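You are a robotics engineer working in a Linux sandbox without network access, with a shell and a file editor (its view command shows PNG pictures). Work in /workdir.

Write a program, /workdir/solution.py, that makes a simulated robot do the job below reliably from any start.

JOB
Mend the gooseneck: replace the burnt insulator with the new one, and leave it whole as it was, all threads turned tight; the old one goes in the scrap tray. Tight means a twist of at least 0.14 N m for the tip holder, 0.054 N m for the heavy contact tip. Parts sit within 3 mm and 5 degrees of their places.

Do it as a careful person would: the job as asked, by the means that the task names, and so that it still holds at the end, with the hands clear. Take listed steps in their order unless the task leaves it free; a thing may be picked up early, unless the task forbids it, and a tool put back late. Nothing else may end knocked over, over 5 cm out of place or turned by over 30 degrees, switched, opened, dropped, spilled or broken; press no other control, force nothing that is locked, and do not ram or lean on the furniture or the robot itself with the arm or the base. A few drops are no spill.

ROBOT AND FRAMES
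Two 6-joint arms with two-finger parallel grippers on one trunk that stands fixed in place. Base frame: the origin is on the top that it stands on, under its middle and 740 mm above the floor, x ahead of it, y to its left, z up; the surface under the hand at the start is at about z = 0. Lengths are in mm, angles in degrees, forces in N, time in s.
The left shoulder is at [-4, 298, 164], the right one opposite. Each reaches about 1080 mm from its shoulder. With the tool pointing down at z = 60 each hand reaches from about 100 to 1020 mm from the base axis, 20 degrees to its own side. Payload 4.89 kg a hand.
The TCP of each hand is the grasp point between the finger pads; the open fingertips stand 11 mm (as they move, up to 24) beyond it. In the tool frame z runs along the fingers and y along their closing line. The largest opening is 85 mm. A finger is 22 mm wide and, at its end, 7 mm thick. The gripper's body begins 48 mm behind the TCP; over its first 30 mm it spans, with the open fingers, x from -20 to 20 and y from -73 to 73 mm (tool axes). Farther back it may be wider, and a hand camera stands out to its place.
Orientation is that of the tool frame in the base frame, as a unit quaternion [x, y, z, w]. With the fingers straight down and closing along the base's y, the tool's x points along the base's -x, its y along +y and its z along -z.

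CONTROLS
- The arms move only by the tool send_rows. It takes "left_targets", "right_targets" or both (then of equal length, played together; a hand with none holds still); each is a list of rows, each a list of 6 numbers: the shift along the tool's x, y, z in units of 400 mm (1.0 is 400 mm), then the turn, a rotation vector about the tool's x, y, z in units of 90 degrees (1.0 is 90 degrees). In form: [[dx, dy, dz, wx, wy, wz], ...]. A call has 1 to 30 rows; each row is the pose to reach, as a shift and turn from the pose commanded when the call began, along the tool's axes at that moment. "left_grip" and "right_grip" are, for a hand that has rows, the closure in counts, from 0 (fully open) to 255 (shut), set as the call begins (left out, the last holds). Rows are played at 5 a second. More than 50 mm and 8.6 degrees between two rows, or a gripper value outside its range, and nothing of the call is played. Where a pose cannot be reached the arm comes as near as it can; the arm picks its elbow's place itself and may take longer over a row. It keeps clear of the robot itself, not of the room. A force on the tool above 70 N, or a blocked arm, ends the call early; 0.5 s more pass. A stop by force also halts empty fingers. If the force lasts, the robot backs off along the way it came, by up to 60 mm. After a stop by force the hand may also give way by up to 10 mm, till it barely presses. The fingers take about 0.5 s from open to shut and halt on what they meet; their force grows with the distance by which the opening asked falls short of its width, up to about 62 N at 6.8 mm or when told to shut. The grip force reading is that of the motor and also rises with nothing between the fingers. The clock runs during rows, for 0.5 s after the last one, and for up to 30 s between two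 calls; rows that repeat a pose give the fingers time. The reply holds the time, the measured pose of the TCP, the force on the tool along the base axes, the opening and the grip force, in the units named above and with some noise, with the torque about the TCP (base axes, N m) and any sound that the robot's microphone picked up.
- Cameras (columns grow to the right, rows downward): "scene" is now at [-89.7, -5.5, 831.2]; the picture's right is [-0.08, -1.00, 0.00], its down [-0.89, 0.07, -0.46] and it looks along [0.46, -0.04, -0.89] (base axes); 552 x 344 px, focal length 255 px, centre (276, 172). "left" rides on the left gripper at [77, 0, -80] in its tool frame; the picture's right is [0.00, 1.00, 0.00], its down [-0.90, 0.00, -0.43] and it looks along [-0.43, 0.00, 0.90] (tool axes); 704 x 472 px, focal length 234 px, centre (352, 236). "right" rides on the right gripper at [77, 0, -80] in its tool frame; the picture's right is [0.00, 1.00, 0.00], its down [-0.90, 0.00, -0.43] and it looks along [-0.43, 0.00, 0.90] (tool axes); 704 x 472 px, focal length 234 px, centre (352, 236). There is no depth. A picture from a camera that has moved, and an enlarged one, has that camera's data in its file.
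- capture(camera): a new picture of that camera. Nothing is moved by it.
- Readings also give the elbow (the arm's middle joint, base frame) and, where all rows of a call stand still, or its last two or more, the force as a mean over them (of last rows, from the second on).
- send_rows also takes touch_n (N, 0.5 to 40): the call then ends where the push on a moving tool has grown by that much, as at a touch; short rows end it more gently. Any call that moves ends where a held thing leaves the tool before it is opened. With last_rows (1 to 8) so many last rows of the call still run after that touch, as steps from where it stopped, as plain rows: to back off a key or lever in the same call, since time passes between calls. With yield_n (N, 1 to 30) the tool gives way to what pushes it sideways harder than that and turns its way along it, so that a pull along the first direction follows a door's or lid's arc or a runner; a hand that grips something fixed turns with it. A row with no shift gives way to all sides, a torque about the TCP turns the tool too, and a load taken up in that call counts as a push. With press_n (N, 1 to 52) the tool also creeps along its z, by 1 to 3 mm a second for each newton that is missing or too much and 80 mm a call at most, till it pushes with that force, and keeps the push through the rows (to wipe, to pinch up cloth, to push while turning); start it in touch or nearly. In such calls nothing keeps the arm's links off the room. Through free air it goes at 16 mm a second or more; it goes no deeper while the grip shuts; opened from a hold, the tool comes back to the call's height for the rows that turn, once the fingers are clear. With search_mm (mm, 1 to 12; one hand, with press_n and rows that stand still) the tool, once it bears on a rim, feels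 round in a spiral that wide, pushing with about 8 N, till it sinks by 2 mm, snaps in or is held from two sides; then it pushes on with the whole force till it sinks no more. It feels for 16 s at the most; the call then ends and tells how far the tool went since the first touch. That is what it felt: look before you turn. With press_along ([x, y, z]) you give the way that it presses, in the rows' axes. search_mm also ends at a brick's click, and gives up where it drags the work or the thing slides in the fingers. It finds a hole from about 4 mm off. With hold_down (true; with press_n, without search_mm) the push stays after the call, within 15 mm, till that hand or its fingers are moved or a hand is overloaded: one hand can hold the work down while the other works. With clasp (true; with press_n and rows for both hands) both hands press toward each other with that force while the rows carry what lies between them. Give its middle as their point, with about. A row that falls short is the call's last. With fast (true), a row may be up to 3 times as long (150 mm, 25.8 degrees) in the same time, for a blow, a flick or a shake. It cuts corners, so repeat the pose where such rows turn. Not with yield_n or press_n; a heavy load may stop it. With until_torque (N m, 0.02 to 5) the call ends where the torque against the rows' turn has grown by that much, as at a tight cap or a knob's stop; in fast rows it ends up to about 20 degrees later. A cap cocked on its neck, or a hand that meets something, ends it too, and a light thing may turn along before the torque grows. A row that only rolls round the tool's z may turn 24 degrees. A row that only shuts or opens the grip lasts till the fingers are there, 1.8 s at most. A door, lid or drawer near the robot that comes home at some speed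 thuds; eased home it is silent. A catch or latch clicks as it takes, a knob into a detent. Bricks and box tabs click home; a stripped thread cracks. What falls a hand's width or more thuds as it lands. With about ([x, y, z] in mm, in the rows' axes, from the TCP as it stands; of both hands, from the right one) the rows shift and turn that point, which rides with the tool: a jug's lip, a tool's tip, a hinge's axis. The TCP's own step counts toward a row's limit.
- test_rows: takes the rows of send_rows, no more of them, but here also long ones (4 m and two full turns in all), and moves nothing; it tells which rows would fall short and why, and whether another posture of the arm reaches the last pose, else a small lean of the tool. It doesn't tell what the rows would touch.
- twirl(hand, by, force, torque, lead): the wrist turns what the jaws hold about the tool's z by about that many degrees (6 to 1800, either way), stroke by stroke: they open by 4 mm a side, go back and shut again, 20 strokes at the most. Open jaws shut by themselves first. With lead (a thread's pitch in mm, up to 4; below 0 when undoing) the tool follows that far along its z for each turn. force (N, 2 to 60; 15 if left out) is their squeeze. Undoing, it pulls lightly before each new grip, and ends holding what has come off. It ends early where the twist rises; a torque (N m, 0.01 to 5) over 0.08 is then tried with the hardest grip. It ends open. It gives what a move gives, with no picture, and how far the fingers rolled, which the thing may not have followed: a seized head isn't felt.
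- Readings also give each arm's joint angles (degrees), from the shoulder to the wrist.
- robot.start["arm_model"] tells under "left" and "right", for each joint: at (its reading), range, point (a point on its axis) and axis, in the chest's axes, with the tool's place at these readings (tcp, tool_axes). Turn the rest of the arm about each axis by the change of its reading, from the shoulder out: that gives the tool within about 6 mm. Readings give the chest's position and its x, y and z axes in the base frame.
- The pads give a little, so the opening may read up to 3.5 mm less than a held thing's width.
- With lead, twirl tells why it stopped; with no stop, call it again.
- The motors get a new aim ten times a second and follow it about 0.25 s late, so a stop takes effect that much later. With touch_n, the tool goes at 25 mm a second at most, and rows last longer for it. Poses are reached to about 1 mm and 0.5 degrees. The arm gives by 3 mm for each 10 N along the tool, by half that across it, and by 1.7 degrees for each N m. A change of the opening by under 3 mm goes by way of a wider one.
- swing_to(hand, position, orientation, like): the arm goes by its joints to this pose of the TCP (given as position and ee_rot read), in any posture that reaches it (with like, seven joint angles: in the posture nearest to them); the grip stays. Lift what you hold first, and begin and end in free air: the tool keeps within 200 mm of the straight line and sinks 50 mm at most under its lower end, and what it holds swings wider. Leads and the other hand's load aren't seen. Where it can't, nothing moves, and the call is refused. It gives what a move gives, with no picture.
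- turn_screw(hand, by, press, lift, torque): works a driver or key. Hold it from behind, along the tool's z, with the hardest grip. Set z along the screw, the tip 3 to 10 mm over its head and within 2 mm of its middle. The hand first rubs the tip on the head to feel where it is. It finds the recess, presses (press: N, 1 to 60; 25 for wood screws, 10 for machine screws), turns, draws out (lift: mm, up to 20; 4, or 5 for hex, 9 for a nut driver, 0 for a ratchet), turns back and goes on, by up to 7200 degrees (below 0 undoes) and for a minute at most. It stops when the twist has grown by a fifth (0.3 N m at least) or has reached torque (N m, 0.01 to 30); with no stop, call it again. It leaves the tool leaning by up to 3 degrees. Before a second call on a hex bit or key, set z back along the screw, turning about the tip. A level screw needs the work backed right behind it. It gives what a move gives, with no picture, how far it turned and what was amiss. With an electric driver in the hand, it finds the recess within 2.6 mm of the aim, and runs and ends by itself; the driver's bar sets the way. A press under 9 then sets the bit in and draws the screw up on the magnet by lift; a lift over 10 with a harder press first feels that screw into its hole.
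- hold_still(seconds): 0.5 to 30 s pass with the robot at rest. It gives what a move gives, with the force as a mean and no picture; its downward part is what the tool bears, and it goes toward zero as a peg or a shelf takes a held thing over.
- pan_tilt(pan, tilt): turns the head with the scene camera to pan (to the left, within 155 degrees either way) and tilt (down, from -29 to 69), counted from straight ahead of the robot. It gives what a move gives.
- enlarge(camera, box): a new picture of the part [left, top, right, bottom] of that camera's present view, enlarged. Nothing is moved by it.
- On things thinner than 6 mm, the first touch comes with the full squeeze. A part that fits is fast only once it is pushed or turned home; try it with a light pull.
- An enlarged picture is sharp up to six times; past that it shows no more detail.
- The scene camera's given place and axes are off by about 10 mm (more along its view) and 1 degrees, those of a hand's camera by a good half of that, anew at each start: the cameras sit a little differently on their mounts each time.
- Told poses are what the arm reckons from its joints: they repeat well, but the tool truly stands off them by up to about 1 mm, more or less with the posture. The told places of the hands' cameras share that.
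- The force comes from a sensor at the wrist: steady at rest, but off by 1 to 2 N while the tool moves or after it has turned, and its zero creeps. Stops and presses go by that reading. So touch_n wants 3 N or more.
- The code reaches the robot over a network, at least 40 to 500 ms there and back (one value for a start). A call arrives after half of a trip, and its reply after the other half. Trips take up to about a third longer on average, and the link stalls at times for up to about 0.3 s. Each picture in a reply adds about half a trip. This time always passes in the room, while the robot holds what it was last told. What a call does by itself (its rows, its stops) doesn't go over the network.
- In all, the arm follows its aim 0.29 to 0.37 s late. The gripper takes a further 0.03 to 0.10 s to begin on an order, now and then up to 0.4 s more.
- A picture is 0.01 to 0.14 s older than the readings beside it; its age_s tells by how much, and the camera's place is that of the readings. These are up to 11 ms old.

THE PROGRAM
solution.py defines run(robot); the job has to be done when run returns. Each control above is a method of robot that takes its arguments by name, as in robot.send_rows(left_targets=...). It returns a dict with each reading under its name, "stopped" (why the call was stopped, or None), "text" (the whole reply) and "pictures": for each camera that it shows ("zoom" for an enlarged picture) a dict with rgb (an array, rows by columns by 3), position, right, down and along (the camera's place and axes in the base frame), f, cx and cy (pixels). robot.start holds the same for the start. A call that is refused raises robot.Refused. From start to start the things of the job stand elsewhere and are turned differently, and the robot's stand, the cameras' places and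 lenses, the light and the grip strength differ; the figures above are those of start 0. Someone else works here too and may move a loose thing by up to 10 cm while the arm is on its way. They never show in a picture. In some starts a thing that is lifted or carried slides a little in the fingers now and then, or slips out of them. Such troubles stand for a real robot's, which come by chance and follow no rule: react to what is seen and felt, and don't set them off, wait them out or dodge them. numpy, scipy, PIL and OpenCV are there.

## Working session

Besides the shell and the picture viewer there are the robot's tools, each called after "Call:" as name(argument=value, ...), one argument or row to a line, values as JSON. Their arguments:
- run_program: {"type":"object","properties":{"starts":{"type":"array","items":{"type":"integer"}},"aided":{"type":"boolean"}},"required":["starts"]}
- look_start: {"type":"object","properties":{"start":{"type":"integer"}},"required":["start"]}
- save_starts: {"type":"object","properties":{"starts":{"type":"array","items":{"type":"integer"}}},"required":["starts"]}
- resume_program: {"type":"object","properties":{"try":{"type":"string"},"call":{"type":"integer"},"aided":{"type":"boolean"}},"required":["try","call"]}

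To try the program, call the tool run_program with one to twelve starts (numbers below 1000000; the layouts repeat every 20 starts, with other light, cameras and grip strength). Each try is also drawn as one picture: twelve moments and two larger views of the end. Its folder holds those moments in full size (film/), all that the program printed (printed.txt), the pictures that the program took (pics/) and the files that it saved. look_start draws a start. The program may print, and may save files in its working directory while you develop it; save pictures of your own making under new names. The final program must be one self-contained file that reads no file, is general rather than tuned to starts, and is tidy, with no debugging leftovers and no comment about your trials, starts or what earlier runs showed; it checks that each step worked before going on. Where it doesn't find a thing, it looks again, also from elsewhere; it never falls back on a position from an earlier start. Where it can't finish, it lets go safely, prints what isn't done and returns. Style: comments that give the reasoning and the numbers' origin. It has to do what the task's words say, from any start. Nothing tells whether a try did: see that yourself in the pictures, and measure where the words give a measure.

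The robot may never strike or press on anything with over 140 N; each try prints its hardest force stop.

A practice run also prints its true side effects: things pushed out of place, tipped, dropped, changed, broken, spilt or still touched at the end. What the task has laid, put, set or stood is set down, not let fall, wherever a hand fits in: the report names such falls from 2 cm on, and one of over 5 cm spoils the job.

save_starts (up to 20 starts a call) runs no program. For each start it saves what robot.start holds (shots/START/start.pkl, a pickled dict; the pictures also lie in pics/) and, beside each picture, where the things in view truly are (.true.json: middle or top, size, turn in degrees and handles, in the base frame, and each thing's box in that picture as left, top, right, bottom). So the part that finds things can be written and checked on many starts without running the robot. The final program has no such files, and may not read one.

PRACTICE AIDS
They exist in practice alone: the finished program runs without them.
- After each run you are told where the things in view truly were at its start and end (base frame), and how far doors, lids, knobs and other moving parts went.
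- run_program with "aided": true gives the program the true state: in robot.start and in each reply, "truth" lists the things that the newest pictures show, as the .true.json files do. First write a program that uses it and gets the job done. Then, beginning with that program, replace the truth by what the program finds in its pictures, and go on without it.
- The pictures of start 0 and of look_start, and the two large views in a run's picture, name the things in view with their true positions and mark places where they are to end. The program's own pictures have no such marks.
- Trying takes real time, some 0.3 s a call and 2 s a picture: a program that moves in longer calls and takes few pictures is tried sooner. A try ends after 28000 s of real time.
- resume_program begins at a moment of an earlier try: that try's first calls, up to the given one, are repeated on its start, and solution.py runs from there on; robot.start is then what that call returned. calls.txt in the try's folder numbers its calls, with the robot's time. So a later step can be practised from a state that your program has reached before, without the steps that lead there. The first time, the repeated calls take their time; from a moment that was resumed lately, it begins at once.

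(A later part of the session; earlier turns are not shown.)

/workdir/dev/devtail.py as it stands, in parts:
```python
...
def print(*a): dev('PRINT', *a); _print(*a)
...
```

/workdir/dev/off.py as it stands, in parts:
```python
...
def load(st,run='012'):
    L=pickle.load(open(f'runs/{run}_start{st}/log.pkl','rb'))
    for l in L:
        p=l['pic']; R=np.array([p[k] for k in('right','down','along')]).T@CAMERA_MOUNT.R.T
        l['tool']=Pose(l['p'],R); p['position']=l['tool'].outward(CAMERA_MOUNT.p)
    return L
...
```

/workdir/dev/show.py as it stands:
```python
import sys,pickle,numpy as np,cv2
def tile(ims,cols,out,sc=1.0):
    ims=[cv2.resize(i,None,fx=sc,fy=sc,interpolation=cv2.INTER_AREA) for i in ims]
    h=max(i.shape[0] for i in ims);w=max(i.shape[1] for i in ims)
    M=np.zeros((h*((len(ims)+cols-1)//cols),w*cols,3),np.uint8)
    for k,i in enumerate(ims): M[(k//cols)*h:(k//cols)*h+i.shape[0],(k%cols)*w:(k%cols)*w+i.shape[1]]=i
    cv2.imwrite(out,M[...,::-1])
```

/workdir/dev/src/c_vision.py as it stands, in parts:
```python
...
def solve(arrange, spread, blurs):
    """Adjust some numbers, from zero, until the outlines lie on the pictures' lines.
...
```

```bash
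cd /workdir; ls runs/023_start114/pics | grep png | tail -50 | tr '\n' ' '; echo; sed -n '395,480p' runs/023_start114/calls.txt | tr '\n' ';'; echo; cat dev/pics.py; cat dev/devtail.py; cat dev/drop.py; cat dev/mc.py; cat dev/off.py
```

```text
516_zoom.png 517_zoom.png 521_zoom.png 524_zoom.png 527_zoom.png 535_zoom.png 538_zoom.png 541_zoom.png 542_zoom.png 546_zoom.png 547_zoom.png 551_zoom.png 554_zoom.png 557_zoom.png 565_zoom.png 568_zoom.png 571_zoom.png 572_zoom.png 576_zoom.png 577_zoom.png 581_zoom.png 584_zoom.png 588_zoom.png 595_zoom.png 598_zoom.png 601_zoom.png 602_zoom.png 606_zoom.png 607_zoom.png 611_zoom.png 614_zoom.png 618_zoom.png 625_zoom.png 628_zoom.png 631_zoom.png 632_zoom.png 636_zoom.png 637_zoom.png 641_zoom.png 644_zoom.png 647_zoom.png 655_zoom.png 658_zoom.png 661_zoom.png 662_zoom.png 666_zoom.png 667_zoom.png 671_zoom.png 674_zoom.png 677_zoom.png 
395 623.7 s send_rows;396 625.0 s send_rows;397 626.3 s send_rows;398 627.5 s send_rows;399 631.2 s send_rows;400 632.5 s hold_still;401 632.8 s enlarge;402 637.9 s send_rows;403 639.1 s hold_still;404 639.4 s enlarge;405 640.8 s test_rows;406 643.1 s send_rows;407 644.4 s send_rows;408 645.8 s send_rows;409 647.1 s hold_still;410 647.4 s enlarge;411 651.1 s send_rows;412 652.5 s send_rows;413 653.7 s hold_still;414 654.0 s enlarge;415 655.4 s send_rows;416 657.3 s send_rows;417 659.1 s send_rows;418 660.8 s send_rows;419 663.0 s send_rows;420 664.3 s hold_still;421 666.0 s send_rows;422 667.4 s send_rows;423 671.1 s send_rows;424 672.3 s hold_still;425 672.6 s enlarge;426 677.6 s send_rows;427 678.9 s hold_still;428 679.1 s enlarge;429 682.3 s send_rows;430 683.6 s hold_still;431 683.8 s enlarge;432 684.4 s enlarge;433 684.9 s test_rows;434 686.0 s send_rows;435 687.2 s hold_still;436 687.5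 s enlarge;437 689.0 s enlarge;438 691.9 s test_rows;439 695.1 s send_rows;440 696.4 s hold_still;441 696.7 s enlarge;442 698.8 s send_rows;443 700.1 s hold_still;444 700.4 s enlarge;445 702.4 s send_rows;446 703.7 s hold_still;447 703.9 s enlarge;448 709.5 s send_rows;449 711.1 s send_rows;450 712.2 s send_rows;451 713.3 s send_rows;452 715.1 s send_rows;453 716.4 s hold_still;454 716.6 s enlarge;455 721.7 s send_rows;456 723.0 s hold_still;457 723.3 s enlarge;458 726.2 s send_rows;459 727.5 s hold_still;460 727.8 s enlarge;461 728.3 s enlarge;462 728.8 s test_rows;463 729.9 s send_rows;464 731.2 s hold_still;465 731.5 s enlarge;466 733.0 s enlarge;467 736.1 s test_rows;468 739.4 s send_rows;469 740.7 s hold_still;470 741.0 s enlarge;471 743.0 s send_rows;472 744.3 s hold_still;473 744.6 s enlarge;474 746.7 s send_rows;475 747.9 s hold_still;476 748.2 s enlarge;477 753.1 s send_rows;478 754.7 s send_rows;479 755.8 s send_rows;480 756.9 s send_rows;
exec(open('/workdir/dev/off.py').read())
r=Replay(sys.argv[1]); tile([r.reply(int(n)-1)['pictures']['zoom']['rgb'] for n in sys.argv[4:]],int(sys.argv[2]),'pics/a.png',float(sys.argv[3]))


# ---- development only
import pickle, time as _time, traceback
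np.set_printoptions(suppress=True, precision=2, linewidth=200)
_LOG = []; _REPLIES = []; _TRUTH = {}; _T = [0]
_NAMES = {'nozzle': 'long nozzle', 'seat ring': 'nozzle seat ring'}
def dev(*a):
    t = _TRUTH.get(_NAMES.get(a[1], a[1])) if len(a) > 1 and isinstance(a[1], str) else None
    _LOG.append(f'[{len(_REPLIES)} {_T[0]:.0f}s] ' + ' '.join(f'{x:.2f}' if isinstance(x, (float, np.floating)) else str(x) for x in a) + (f"   T{t['centre']} {t['tilt']}" if t and a[0] in ('examine', 'confirm', 'on_neck', 'in_hand', 'lead') else ''))
_print = print
def print(*a): dev('PRINT', *a); _print(*a)
class _Rec:
    def __init__(s, r): s.r = r; s.start = r.start; s.Refused = r.Refused
    def __getattr__(s, k):
        def f(**kw):
            try: r = getattr(s.r, k)(**kw)
            except s.Refused as e: _REPLIES.append((k, kw, str(e))); raise
            c = dict(r); c['pictures'] = {n: {a: b for a, b in p.items() if a != 'rgb'} for n, p in r.get('pictures', {}).items()}
            _REPLIES.append((k, kw, c)); _T[0] = r.get('time', _T[0])
            for t in r.get('truth', []): _TRUTH[t['name']] = t
            if 'heard' in r: dev('heard', r['heard'], r.get('left_position'))
            return r
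        return f
_run = run
def run(robot):
    try: _run(_Rec(robot))
    except Exception: print(traceback.format_exc())
    finally:
        open('log.txt', 'w').write('\n'.join(_LOG) + '\n')
        pickle.dump((robot.start, _REPLIES), open('replies.pkl', 'wb'))


# ---- test: let parts fall on purpose
_set = Job.set_down; _gone = set(); _rng = []
def _drop_set_down(self):
    part, hand = self.held, self.hand
    if not _rng:
        _rng.append(np.random.default_rng(int(abs(sum(self.robot.start['pictures']['scene']['position'])) * 1000)))
        r = _rng[0]
        keep = r.permutation(5)[:2]
        for k in keep: _gone.add((NOZZLE, DIFFUSER, HOLDER, RING, BURNT)[k])
    r = _rng[0]
    if part not in _gone and part is not NEW:
        _gone.add(part)
        relief = self.bench.relief(part)
        spot = self.bench.free_spots(part, relief)[0]
        for _ in range(200):
            lean = r.choice([10, 25, 40])
            R = turn(turn(r.uniform(0, 360) * UP)[:, 0] * lean) @ pointing_down(r.uniform(-150, 0))
            tool = part.shape.resting(R @ self.grip.R, spot + 25 * UP) @ self.grip.inverse()
            if hand.within_range(tool) and relief.room(hand.points(tool, 60)) == 10 and hand.reaches(tool): break
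        hand.travel(tool)
        hand.move(tool.shifted(40 * UP))
        hand.move(tool, STEADY, touch_n=4)
        dev('TESTDROP', part.name, lean, spot)
        hand.jaws(hand.opening + 25)
        hand.rise()
        hand.jaws(0)
        raise Setback('test drop')
    return _set(self)
Job.set_down = _drop_set_down

exec(open('/workdir/dev/off.py').read())
import collections
def dev(*a): pass
r=Replay('018_start58'); rng=np.random.default_rng(int(sys.argv[1])); N=int(sys.argv[2])
sh=np.array([60,420,164.]); calls=[0]
def reach(h,G):
    calls[0]+=1
    for T in (G,G.at_height(max(G.p[2],TRAVEL_Z))):
        c=T.outward(-242*UP); side=turn(h.mid_yaw(T)*UP)[:,1]; back=c-100*unit(np.cross(T.axis,side))
        if np.linalg.norm(back+127*side-sh)>822: return False
        if np.hypot(c[0]-60,c[1]+420)<(230 if T.tilt<170 else 170): return False
        if c[0]<50: return False
    return True
ORDER=(NOZZLE,DIFFUSER,HOLDER,RING,BURNT,NEW)
def scene(part):
    j=r.job(38); b=j.bench; b.neck=Pose([rng.choice([250,300]),rng.choice([-50,-100,-150]),0])
    b.tray=Pose(b.neck.p+[0,140,0],turn(90*UP)); b.board=Pose(b.neck.p+[25,-150,0])
    j.hand.reaches=lambda T:reach(j.hand,T)
    for p in ORDER[:5]: b.places[p]=b.neck.shifted(p.seat*UP)
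    def rand(part,centre,sig,ways):
        rel=b.relief(part)
        while True:
            tilt=rng.choice(ways); R=turn(rng.uniform(0,360)*UP)@turn([tilt,0,0])
            spot=b.floor(centre+rng.normal(0,sig,3)); pose=part.shape.resting(R,spot); pts=pose.outward(part.shape.points)
            if (pts[:,2]>rel.at(pts)-0.3).all(): return pose
    b.places[NEW]=rand(NEW,b.neck.p,70,[0])
    for p in ORDER:
        spot=b.spots(p,b.relief(p))[0]
        if p is part: break
        b.places[p]=Pose(spot)
    if 'near' in sys.argv: b.places[part]=rand(part,b.neck.p,30,[0] if 'up' in sys.argv else [part.lying]*5+[180]*(part is NEW))
    elif 'up' in sys.argv: b.places[part]=rand(part,b.places[NEW].p if part is NEW else spot,55,[0])
    elif part is DIFFUSER: b.places[part]=rand(part,spot if rng.random()<0.5 else b.neck.p,45,[90])
    else: b.places[part]=rand(part,spot if rng.random()<0.5 else b.neck.p,45,[180]+[part.lying]*5 if part not in(HOLDER,NOZZLE,RING) else [0,0,0,0,0,0,0,90] if part is RING else [part.lying])
    steps=[]
    def take(p,g): j.held,j.grip,j.hand.opening=p,g.grip,g.width; del b.places[p]; steps.append('t')
    def nudge(p):
        pose=b.places[p]; P=[x for x in sorted(j.pushes(p,pose),key=lambda i:i[0])[:40] if h.reaches(x[1])]
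        if not P: raise Setback('there is no push at all')
        m=pose.outward(p.shape.middle)+(P[0][2].p-P[0][1].p)*0.93; b.places[p]=p.shape.resting(pose.R,b.floor(m)); steps.extend('n'*10)
    j.nudge=nudge; j.take=take; j.eye.find_tray=lambda:0; j.looks_empty=lambda s:True; j.inspect=lambda:True
    h=j.hand
    def go(goal,*a,**k): h.aim=h.pose=goal; return True
    h.travel=h.move=h.approach=go; h.jaws=h.rise=lambda *a:None
    return j,steps
for part in [KN[k] for k in sys.argv if k in KN] or ORDER:
    c=collections.Counter(); t=time.time(); calls[0]=0
    for i in range(N):
        j,steps=scene(part); p0=j.bench.places[part]
        try: j.fetch(part); c[len(steps)]+=1
        except Setback as e:
            c['fail']+=1
            if len(sys.argv)>3: print('  ',j.bench.neck.p[:2],(p0.outward(part.shape.middle)-j.bench.neck.p).round(),p0.axis,len(steps),str(e)[9:26])
    print(part.name,dict(c),f'{(time.time()-t)/N:.1f}s',calls[0]/N,flush=True)
import sys,glob,time,pickle; sys.path.insert(0,'dev')
from show import *
for f in sorted(glob.glob('dev/src/*.py')): exec(compile(open(f).read(),f,'exec'))
np.set_printoptions(suppress=True,precision=2,linewidth=170)
TN={'long nozzle':NOZZLE,'gas diffuser':DIFFUSER,'tip holder':HOLDER,'nozzle seat ring':RING,'burnt insulator':BURNT,'new insulator':NEW}
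KN=dict(nozzle=NOZZLE,diffuser=DIFFUSER,holder=HOLDER,ring=RING,burnt=BURNT,new=NEW)
def draw(v,shape,pose,im=None,col=(0,255,0)):
    im=v.rgb.copy() if im is None else im
    o=Outline(v,shape,pose)
    for p,s in zip(o.pixels,v.shows(o.points)):
        if s: cv2.circle(im,(int(round(p[0]*8)),int(round(p[1]*8))),6,col,-1,cv2.LINE_AA,3)
    return im
def load(st,run='012'):
    L=pickle.load(open(f'runs/{run}_start{st}/log.pkl','rb'))
    for l in L:
        p=l['pic']; R=np.array([p[k] for k in('right','down','along')]).T@CAMERA_MOUNT.R.T
        l['tool']=Pose(l['p'],R); p['position']=l['tool'].outward(CAMERA_MOUNT.p)
    return L
def neckpos(L):
    return np.array([t for t in L[0]['truth'] if t['name']=='long nozzle'][0]['centre'])*[1,1,0]
def dev(*a): print(*[f'{x:.2f}' if isinstance(x,(float,np.floating)) else x for x in a])
class End(BaseException): pass
class Replay:
    class Refused(Exception): pass
    def __init__(s,run,stop=10**9):
        s.start,s.R=pickle.load(open(f'runs/{run}/replies.pkl','rb')); s.i=0; s.stop=stop
        files=sorted(glob.glob(f'runs/{run}/pics/*_zoom.png'),key=lambda f:int(f.split('/')[-1].split('_')[0]))
        s.files=dict(zip([i for i,r in enumerate(s.R) if r[0]=='enlarge' and not isinstance(r[2],str)],files))
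        import re
        m=[l for l in open(f'runs/{run}/log.txt') if '] cal ' in l]
        if m:
            g=re.findall(r'\[([^\]]*)\]',m[-1]); n=np.array(g[1].split(),float); s.error=Pose(n[:3],turn(n[3:6])); s.neck=Pose(np.array(g[2].split(),float))
            s.tint=None; s.tint=s.view(min(s.files)+1).bench
    def reply(s,i):
        r=s.R[i][2]
        if i in s.files: r=dict(r,pictures=dict(zoom=dict(r['pictures']['zoom'],rgb=cv2.imread(s.files[i])[...,::-1].copy())))
        return r
    def view(s,n):
        r=[x[2] for x in s.R[:n] if 'left_position' in x[2]][-1]
        v=View(s.reply(n-1)['pictures']['zoom'],r['left_position'],s.error,s.tint)
        for b in fingers(r['left_gripper_width'],1): v.hide(b,v.tool)
        return v
    def job(s,n):
        "a Job whose next look gives picture n"
        j=Job(s); j.hand.read([x[2] for x in s.R[:n] if 'left_position' in x[2]][-1],True); j.hand.aim=j.hand.pose; s.i=n-1
        j.eye.error,j.eye.bench_tint,j.bench.neck=s.error,s.tint,s.neck
        return j
    def __getattr__(s,k):
        def f(**kw):
            if s.i>=min(s.stop,len(s.R)): raise End
            assert s.R[s.i][0]==k,(s.i,k,s.R[s.i][0]); s.i+=1
            r=s.reply(s.i-1)
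            if isinstance(r,str): raise s.Refused(r)
            return r
        return f
```

View /workdir/runs/023_start114/film.png

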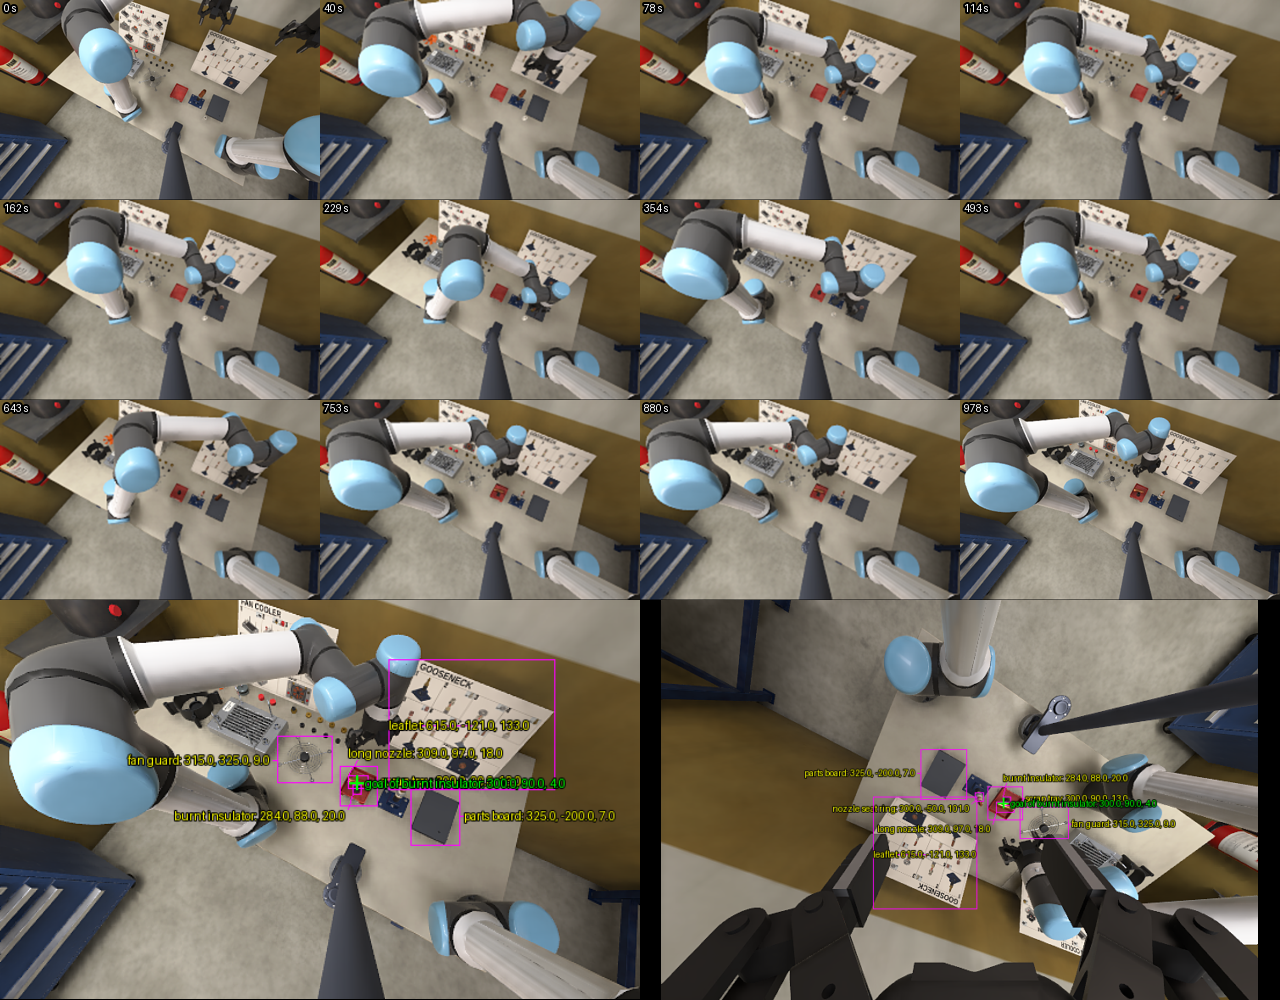

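```bash
cd /workdir && cat dev/show.py; python - <<'EOF'
import sys; sys.path.insert(0,'dev')
from show import *
import cv2
tile([cv2.imread(f'runs/023_start114/pics/{n}_zoom.png')[...,::-1].copy() for n in (667,671,674,677)],2,'pics/a.png',0.8)
EOF
for s in 7132 119 52339; do echo $s; awk '{t=$2; if (t-p>9) printf "%s:%s(+%.0f) ", $1,$4,t-p; p=t}' runs/023_start$s/calls.txt; echo; ls runs/023_start$s/pics | grep -c zoom.png; done
```

```text
import sys,pickle,numpy as np,cv2
def tile(ims,cols,out,sc=1.0):
    ims=[cv2.resize(i,None,fx=sc,fy=sc,interpolation=cv2.INTER_AREA) for i in ims]
    h=max(i.shape[0] for i in ims);w=max(i.shape[1] for i in ims)
    M=np.zeros((h*((len(ims)+cols-1)//cols),w*cols,3),np.uint8)
    for k,i in enumerate(ims): M[(k//cols)*h:(k//cols)*h+i.shape[0],(k%cols)*w:(k%cols)*w+i.shape[1]]=i
    cv2.imwrite(out,M[...,::-1])
7132

133
119

83
52339

72
```

View /workdir/pics/a.png

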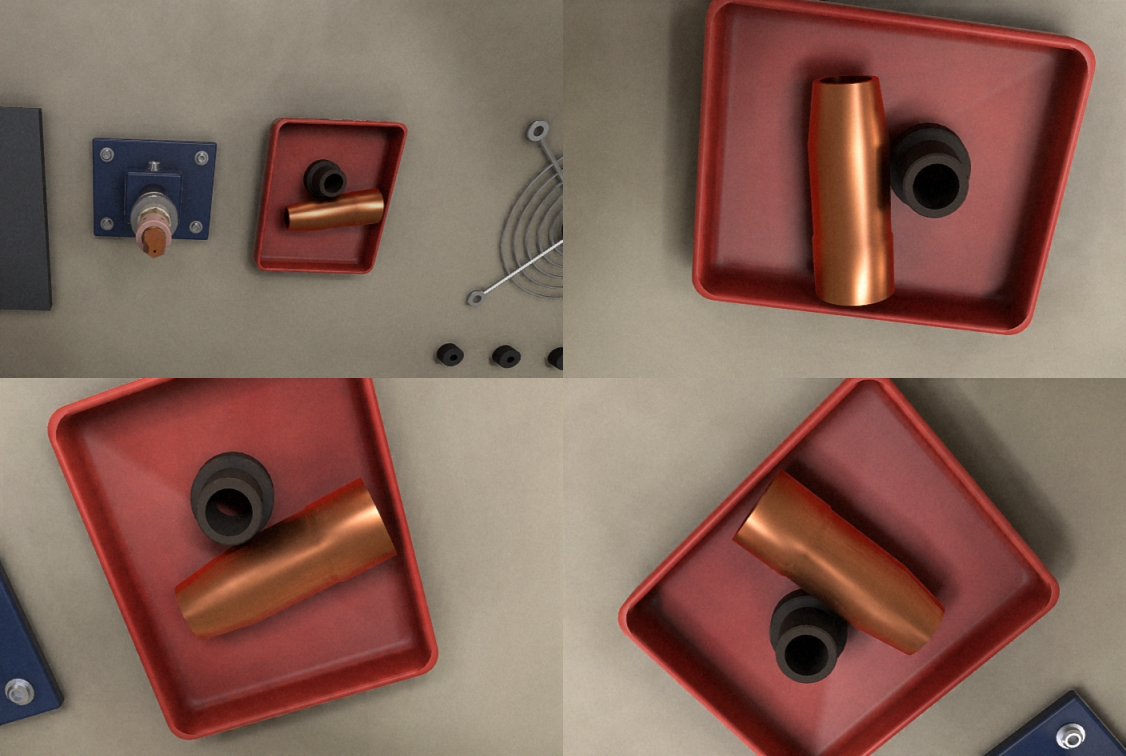

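```bash
cd /workdir && python - <<'EOF'
import sys,glob; sys.path.insert(0,'dev')
from show import *
import cv2
fs=sorted(glob.glob('runs/023_start7132/pics/*_zoom.png'),key=lambda f:int(f.split('/')[-1].split('_')[0]))
ims=[]
for f in fs[36:116]:
    im=cv2.imread(f)[...,::-1].copy(); cv2.putText(im,f.split('/')[-1].split('_')[0],(10,70),0,2.5,(255,255,0),5); ims.append(im)
tile(ims,8,'pics/a.png',0.25)
EOF
for s in 7132 119 52339 112; do awk '{print $4}' runs/023_start$s/calls.txt | sort | uniq -c | tr '\n' ' '; echo; done
```

```text
    133 enlarge     116 hold_still     377 send_rows      89 test_rows 
     83 enlarge      77 hold_still     332 send_rows     130 test_rows 
     72 enlarge      66 hold_still     304 send_rows     125 test_rows 
     73 enlarge      68 hold_still     305 send_rows      68 test_rows 
```

View /workdir/pics/a.png

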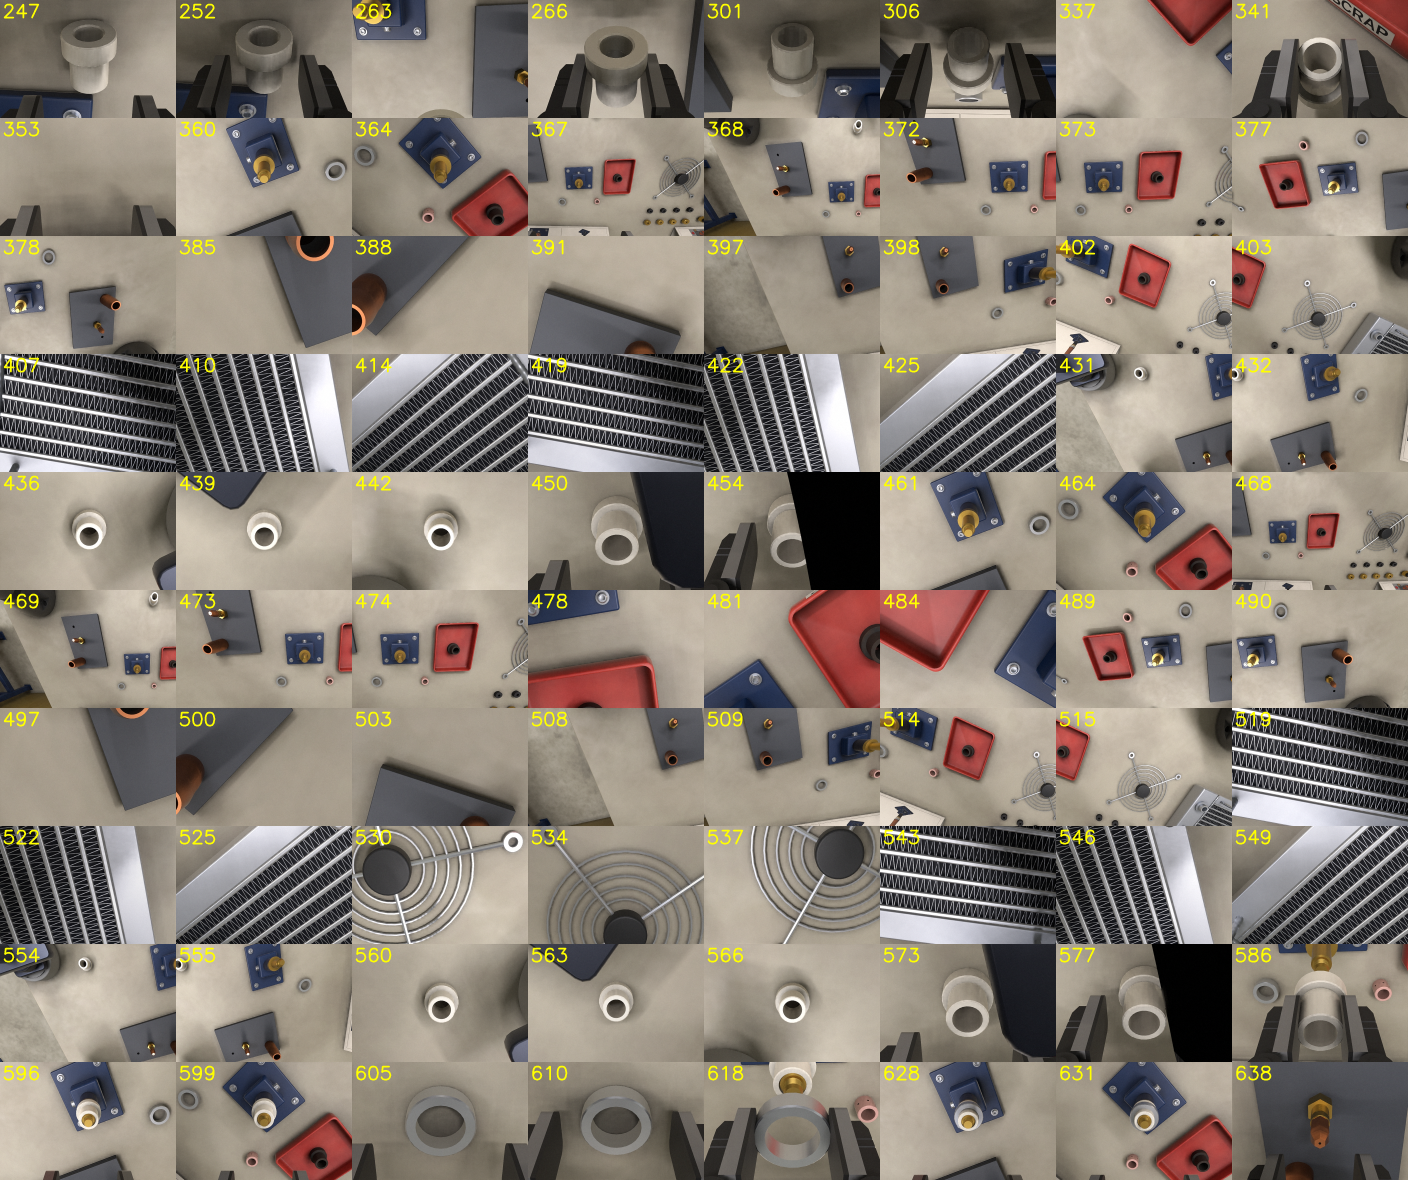

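```bash
cd /workdir && python - <<'EOF'
import sys,glob,json; sys.path.insert(0,'dev')
from show import *
import cv2
ns=(431,436,439,442,450,573)
tile([cv2.imread(f'runs/023_start7132/pics/{n}_zoom.png')[...,::-1].copy() for n in ns],2,'pics/a.png',1)
for n in ns+(454,577): print(n,json.load(open(f'runs/023_start7132/pics/{n}_zoom.json')))
im=cv2.imread('runs/023_start114/film.png')[600:1000,640:]; cv2.imwrite('pics/b.png',cv2.resize(im[40:260,330:620],None,fx=4,fy=4,interpolation=cv2.INTER_CUBIC))
EOF
grep -l -i "mast\|head\|pole" runs/*/printed.txt | head; python - <<'EOF'
import pickle,glob,re,collections
c=collections.Counter()
for f in glob.glob('/workdir/runs/*/replies.pkl'):
    try: s,R=pickle.load(open(f,'rb'))
    except Exception as e: continue
    for k,kw,r in R:
        if k=='test_rows' and not isinstance(r,str) and 'fall short' in r['text']:
            c[re.sub(r'-?[\d.]+','N',r['text'])[:330]]+=1
for t,n in c.most_common(14): print(n,t.replace('\n',' | '))
EOF
```

```text
431 {'position': [200.0, -86.7, 419.8], 'right': [0.9647, -0.2635, 0.0018], 'down': [-0.2387, -0.8715, 0.4285], 'along': [-0.1114, -0.4138, -0.9036], 'f': 602.2, 'cx': 513.2, 'cy': 404.9, 'age_s': 0.046}
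436 {'position': [70.1, -112.5, 294.1], 'right': [-0.8851, 0.4653, -0.0032], 'down': [0.4186, 0.7996, 0.4306], 'along': [0.203, 0.3798, -0.9025], 'f': 1393.2, 'cx': 346.0, 'cy': 495.5, 'age_s': 0.024}
439 {'position': [58.7, 17.0, 294.3], 'right': [0.7931, 0.609, 0.0009], 'down': [0.5478, -0.7141, 0.436], 'along': [0.2662, -0.3452, -0.9], 'f': 1405.1, 'cx': 349.0, 'cy': 512.8, 'age_s': 0.03}
442 {'position': [180.9, -27.8, 294.7], 'right': [0.2146, -0.9767, 0.0012], 'down': [-0.8821, -0.1933, 0.4296], 'along': [-0.4194, -0.0933, -0.903], 'f': 1393.2, 'cx': 358.0, 'cy': 501.5, 'age_s': 0.036}
450 {'position': [30.5, -25.6, 155.8], 'right': [0.2434, 0.9699, -0.0008], 'down': [0.8739, -0.2189, 0.4339], 'along': [0.4208, -0.1063, -0.9009], 'f': 1185.1, 'cx': 346.9, 'cy': 182.7, 'age_s': 0.038}
573 {'position': [31.3, -25.7, 156.6], 'right': [0.2356, 0.9718, -0.0001], 'down': [0.8778, -0.2128, 0.4291], 'along': [0.4171, -0.1012, -0.9032], 'f': 1185.1, 'cx': 346.9, 'cy': 182.7, 'age_s': 0.028}
454 {'position': [30.7, -24.6, 122.2], 'right': [0.2434, 0.9699, -0.0009], 'down': [0.8737, -0.2189, 0.4344], 'along': [0.4212, -0.1065, -0.9007], 'f': 958.4, 'cx': 354.1, 'cy': 65.7, 'age_s': 0.026}
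577 {'position': [31.2, -25.7, 122.8], 'right': [0.2356, 0.9718, -0.0002], 'down': [0.8779, -0.2128, 0.4288], 'along': [0.4167, -0.1012, -0.9034], 'f': 961.4, 'cx': 349.9, 'cy': 67.2, 'age_s': 0.026}
runs/002_start0/printed.txt
runs/003_start0/printed.txt
runs/004_start0/printed.txt
runs/005_start0/printed.txt
runs/010_start0/printed.txt
runs/012_start12/printed.txt
runs/012_start17/printed.txt
runs/012_start2/printed.txt
runs/012_start4/printed.txt
612 left hand would fall short: row N, N (row N: the arm would meet the other arm; short by N mm and N degrees; no clear posture reaches the last pose from here)
433 left hand would fall short: row N, N (row N: the arm would meet the other arm; short by N mm and N degrees; no clear posture reaches the last pose from here; it does with the tool turned by [N, N, N] degrees about the base axes)
148 left hand would fall short: row N, N, N (row N: the arm would meet the other arm; short by N mm and N degrees; no clear posture reaches the last pose from here)
135 left hand would fall short: row N, N, N, N, N, N, N, N (row N: joint N at its end (N is at the shoulder); short by N mm and N degrees; another posture of the arm reaches the last pose)
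128 left hand would fall short: row N, N, N (row N: the arm would meet the other arm; short by N mm and N degrees; no clear posture reaches the last pose from here; it does with the tool turned by [N, N, N] degrees about the base axes)
99 left hand would fall short: row N, N, N, N, N, N, N, N, N, N (row N: joint N at its end (N is at the shoulder); short by N mm and N degrees; another posture of the arm reaches the last pose)
95 left hand would fall short: row N, N, N, N (row N: the arm would meet the other arm; short by N mm and N degrees; no clear posture reaches the last pose from here; it does with the tool turned by [N, N, N] degrees about the base axes)
88 left hand would fall short: row N (row N: the arm would meet the other arm; short by N mm and N degrees; no clear posture reaches the last pose from here; it does with the tool turned by [N, N, N] degrees about the base axes)
59 left hand would fall short: row N, N, N, N, N (row N: the arm would meet the other arm; short by N mm and N degrees; no clear posture reaches the last pose from here; it does with the tool turned by [N, N, N] degrees about the base axes)
52 left hand would fall short: row N, N, N, N, N, N, N (row N: joint N at its end (N is at the shoulder); short by N mm and N degrees; no clear posture reaches the last pose from here)
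47 left hand would fall short: row N, N, N, N, N, N, N, N (row N: the arm would meet the robot's body; short by N mm and N degrees; no clear posture reaches the last pose from here; it does with the tool turned by [N, N, N] degrees about the base axes)
45 left hand would fall short: row N, N, N, N, N, N, N, N (row N: joint N at its end (N is at the shoulder); short by N mm and N degrees; no clear posture reaches the last pose from here)
40 left hand would fall short: row N, N, N, N, N, N (row N: the arm would meet the other arm; short by N mm and N degrees; no clear posture reaches the last pose from here; it does with the tool turned by [N, N, N] degrees about the base axes)
39 left hand would fall short: row N, N, N, N (row N: the arm would meet the other arm; short by N mm and N degrees; no clear posture reaches the last pose from here)
```

View /workdir/pics/a.png

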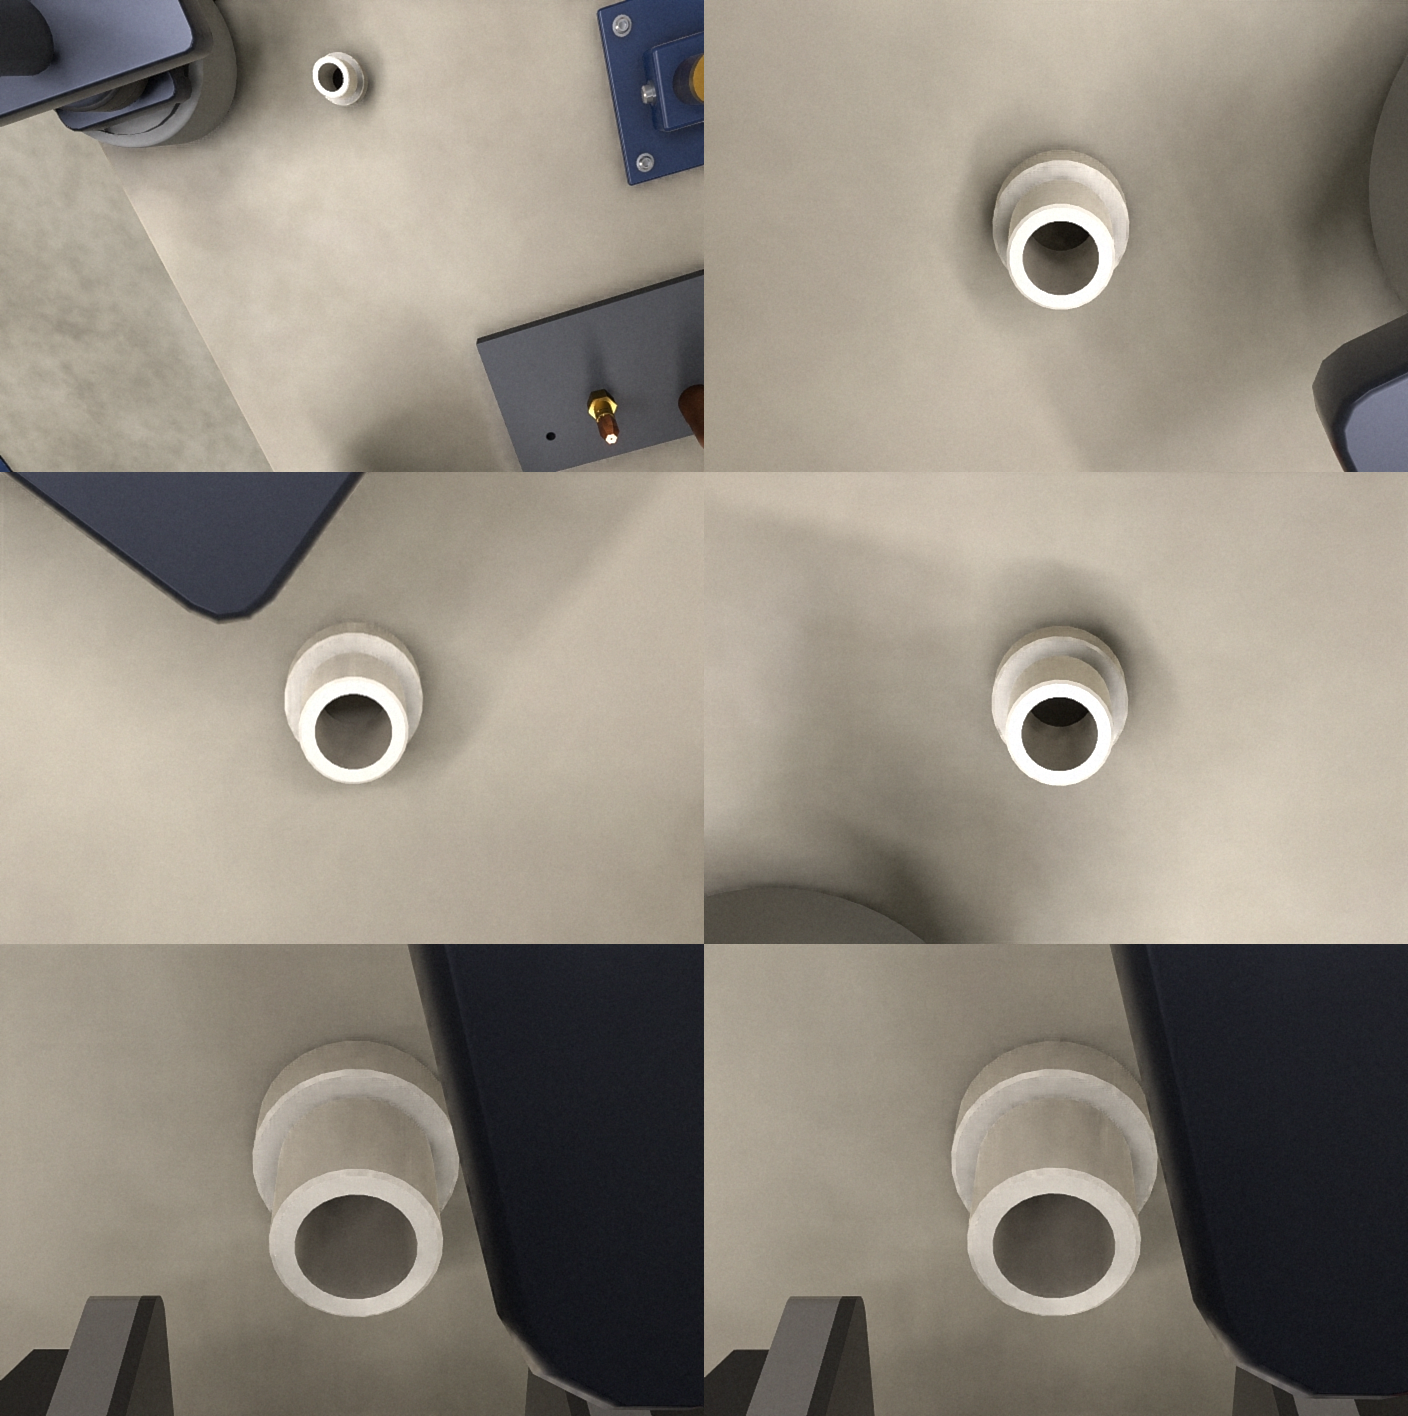

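View /workdir/pics/b.png

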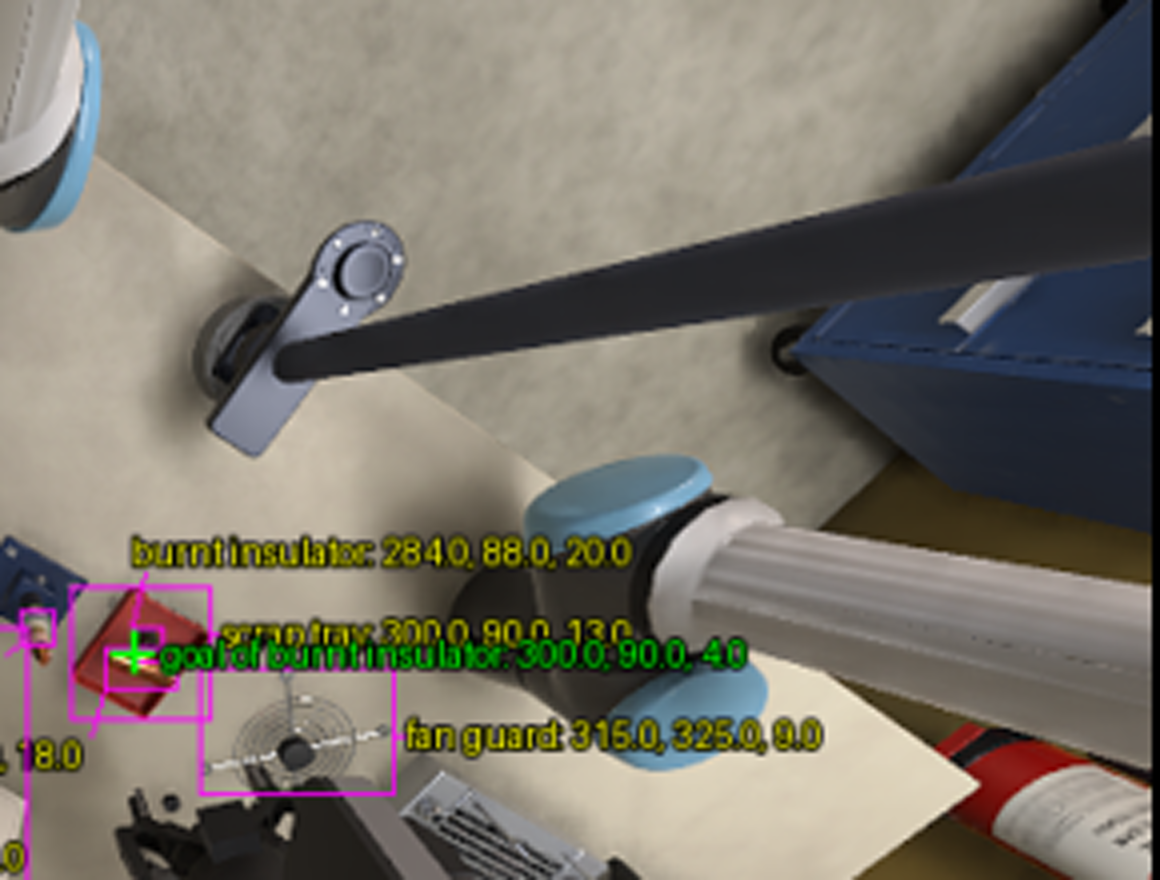

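```bash
cd /workdir && python - <<'EOF'
import json,numpy as np
np.set_printoptions(suppress=True,precision=1)
def ray(n,u,v):
    c=json.load(open(f'runs/023_start7132/pics/{n}_zoom.json'))
    d=np.array(c['right'])*(u-c['cx'])/c['f']+np.array(c['down'])*(v-c['cy'])/c['f']+c['along']
    return np.array(c['position']),d/np.linalg.norm(d)
def tri(*o):
    A=0;b=0
    for x in o:
        p,d=ray(*x); M=np.eye(3)-np.outer(d,d); A=A+M; b=b+M@p
    X=np.linalg.solve(A,b); return X,[round(float(np.linalg.norm(np.cross(X-ray(*x)[0],ray(*x)[1]))),1) for x in o]
print(tri((431,193,46),(436,642,398),(439,232,143)))
def lev(n,u,v,z):
    p,d=ray(n,u,v); return p+d*(z-p[2])/d[2]
for z in (0,30,50):
    print(z,[ (lev(*a,z)[:2],round(float(np.linalg.norm(lev(*a,z)[:2])))) for a in ((431,237,65),(431,205,128),(431,135,147),(436,665,190),(442,70,413))])
for z in (120,140,160): print(z,[lev(*a,z) for a in ((431,0,115),(431,175,0),(431,52,45),(431,25,76),(439,20,0),(439,355,0),(450,415,0),(450,500,370),(450,690,460))])
EOF
```

```text
(array([ 68. , -22.1, 100.4]), [3.0, 2.6, 1.5])
0 [(array([ 46.5, -13.8]), 49), (array([ 11.2, -40.3]), 42), (array([-37.3, -38.5]), 54), (array([ 43.1, -20.8]), 48), (array([51.8, 10.5]), 53)]
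30 [(array([ 57.5, -19. ]), 61), (array([ 24.7, -43.6]), 50), (array([-20.3, -42. ]), 47), (array([ 45.9, -30.2]), 55), (array([64.9,  6.6]), 65)]
50 [(array([ 64.8, -22.5]), 69), (array([ 33.7, -45.8]), 57), (array([ -9. , -44.3]), 45), (array([ 47.7, -36.4]), 60), (array([73.7,  4. ]), 74)]
120 [array([-20.8, -24.6, 120. ]), array([ 76.2,  -6.2, 120. ]), array([ 17.3,  -7. , 120. ]), array([ -0.8, -14.1, 120. ]), array([ 39.1, -20.4, 120. ]), array([ 70.2,   3.5, 120. ]), array([ 41.6, -26.2, 120. ]), array([ 55.9, -26.3, 120. ]), array([ 61.7, -20.1, 120. ])]
140 [array([ -6.1, -28.7, 140. ]), array([ 84.4, -11.6, 140. ]), array([ 29.5, -12.3, 140. ]), array([ 12.6, -19. , 140. ]), array([ 41.3, -16.1, 140. ]), array([ 68.8,   5.1, 140. ]), array([ 35.4, -25.9, 140. ]), array([ 41.7, -25.9, 140. ]), array([ 44.2, -23.2, 140. ])]
160 [array([  8.6, -32.9, 160. ]), array([ 92.7, -17. , 160. ]), array([ 41.7, -17.6, 160. ]), array([ 26. , -23.8, 160. ]), array([ 43.6, -11.8, 160. ]), array([ 67.5,   6.6, 160. ]), array([ 29.2, -25.5, 160. ]), array([ 27.5, -25.5, 160. ]), array([ 26.8, -26.2, 160. ])]
```

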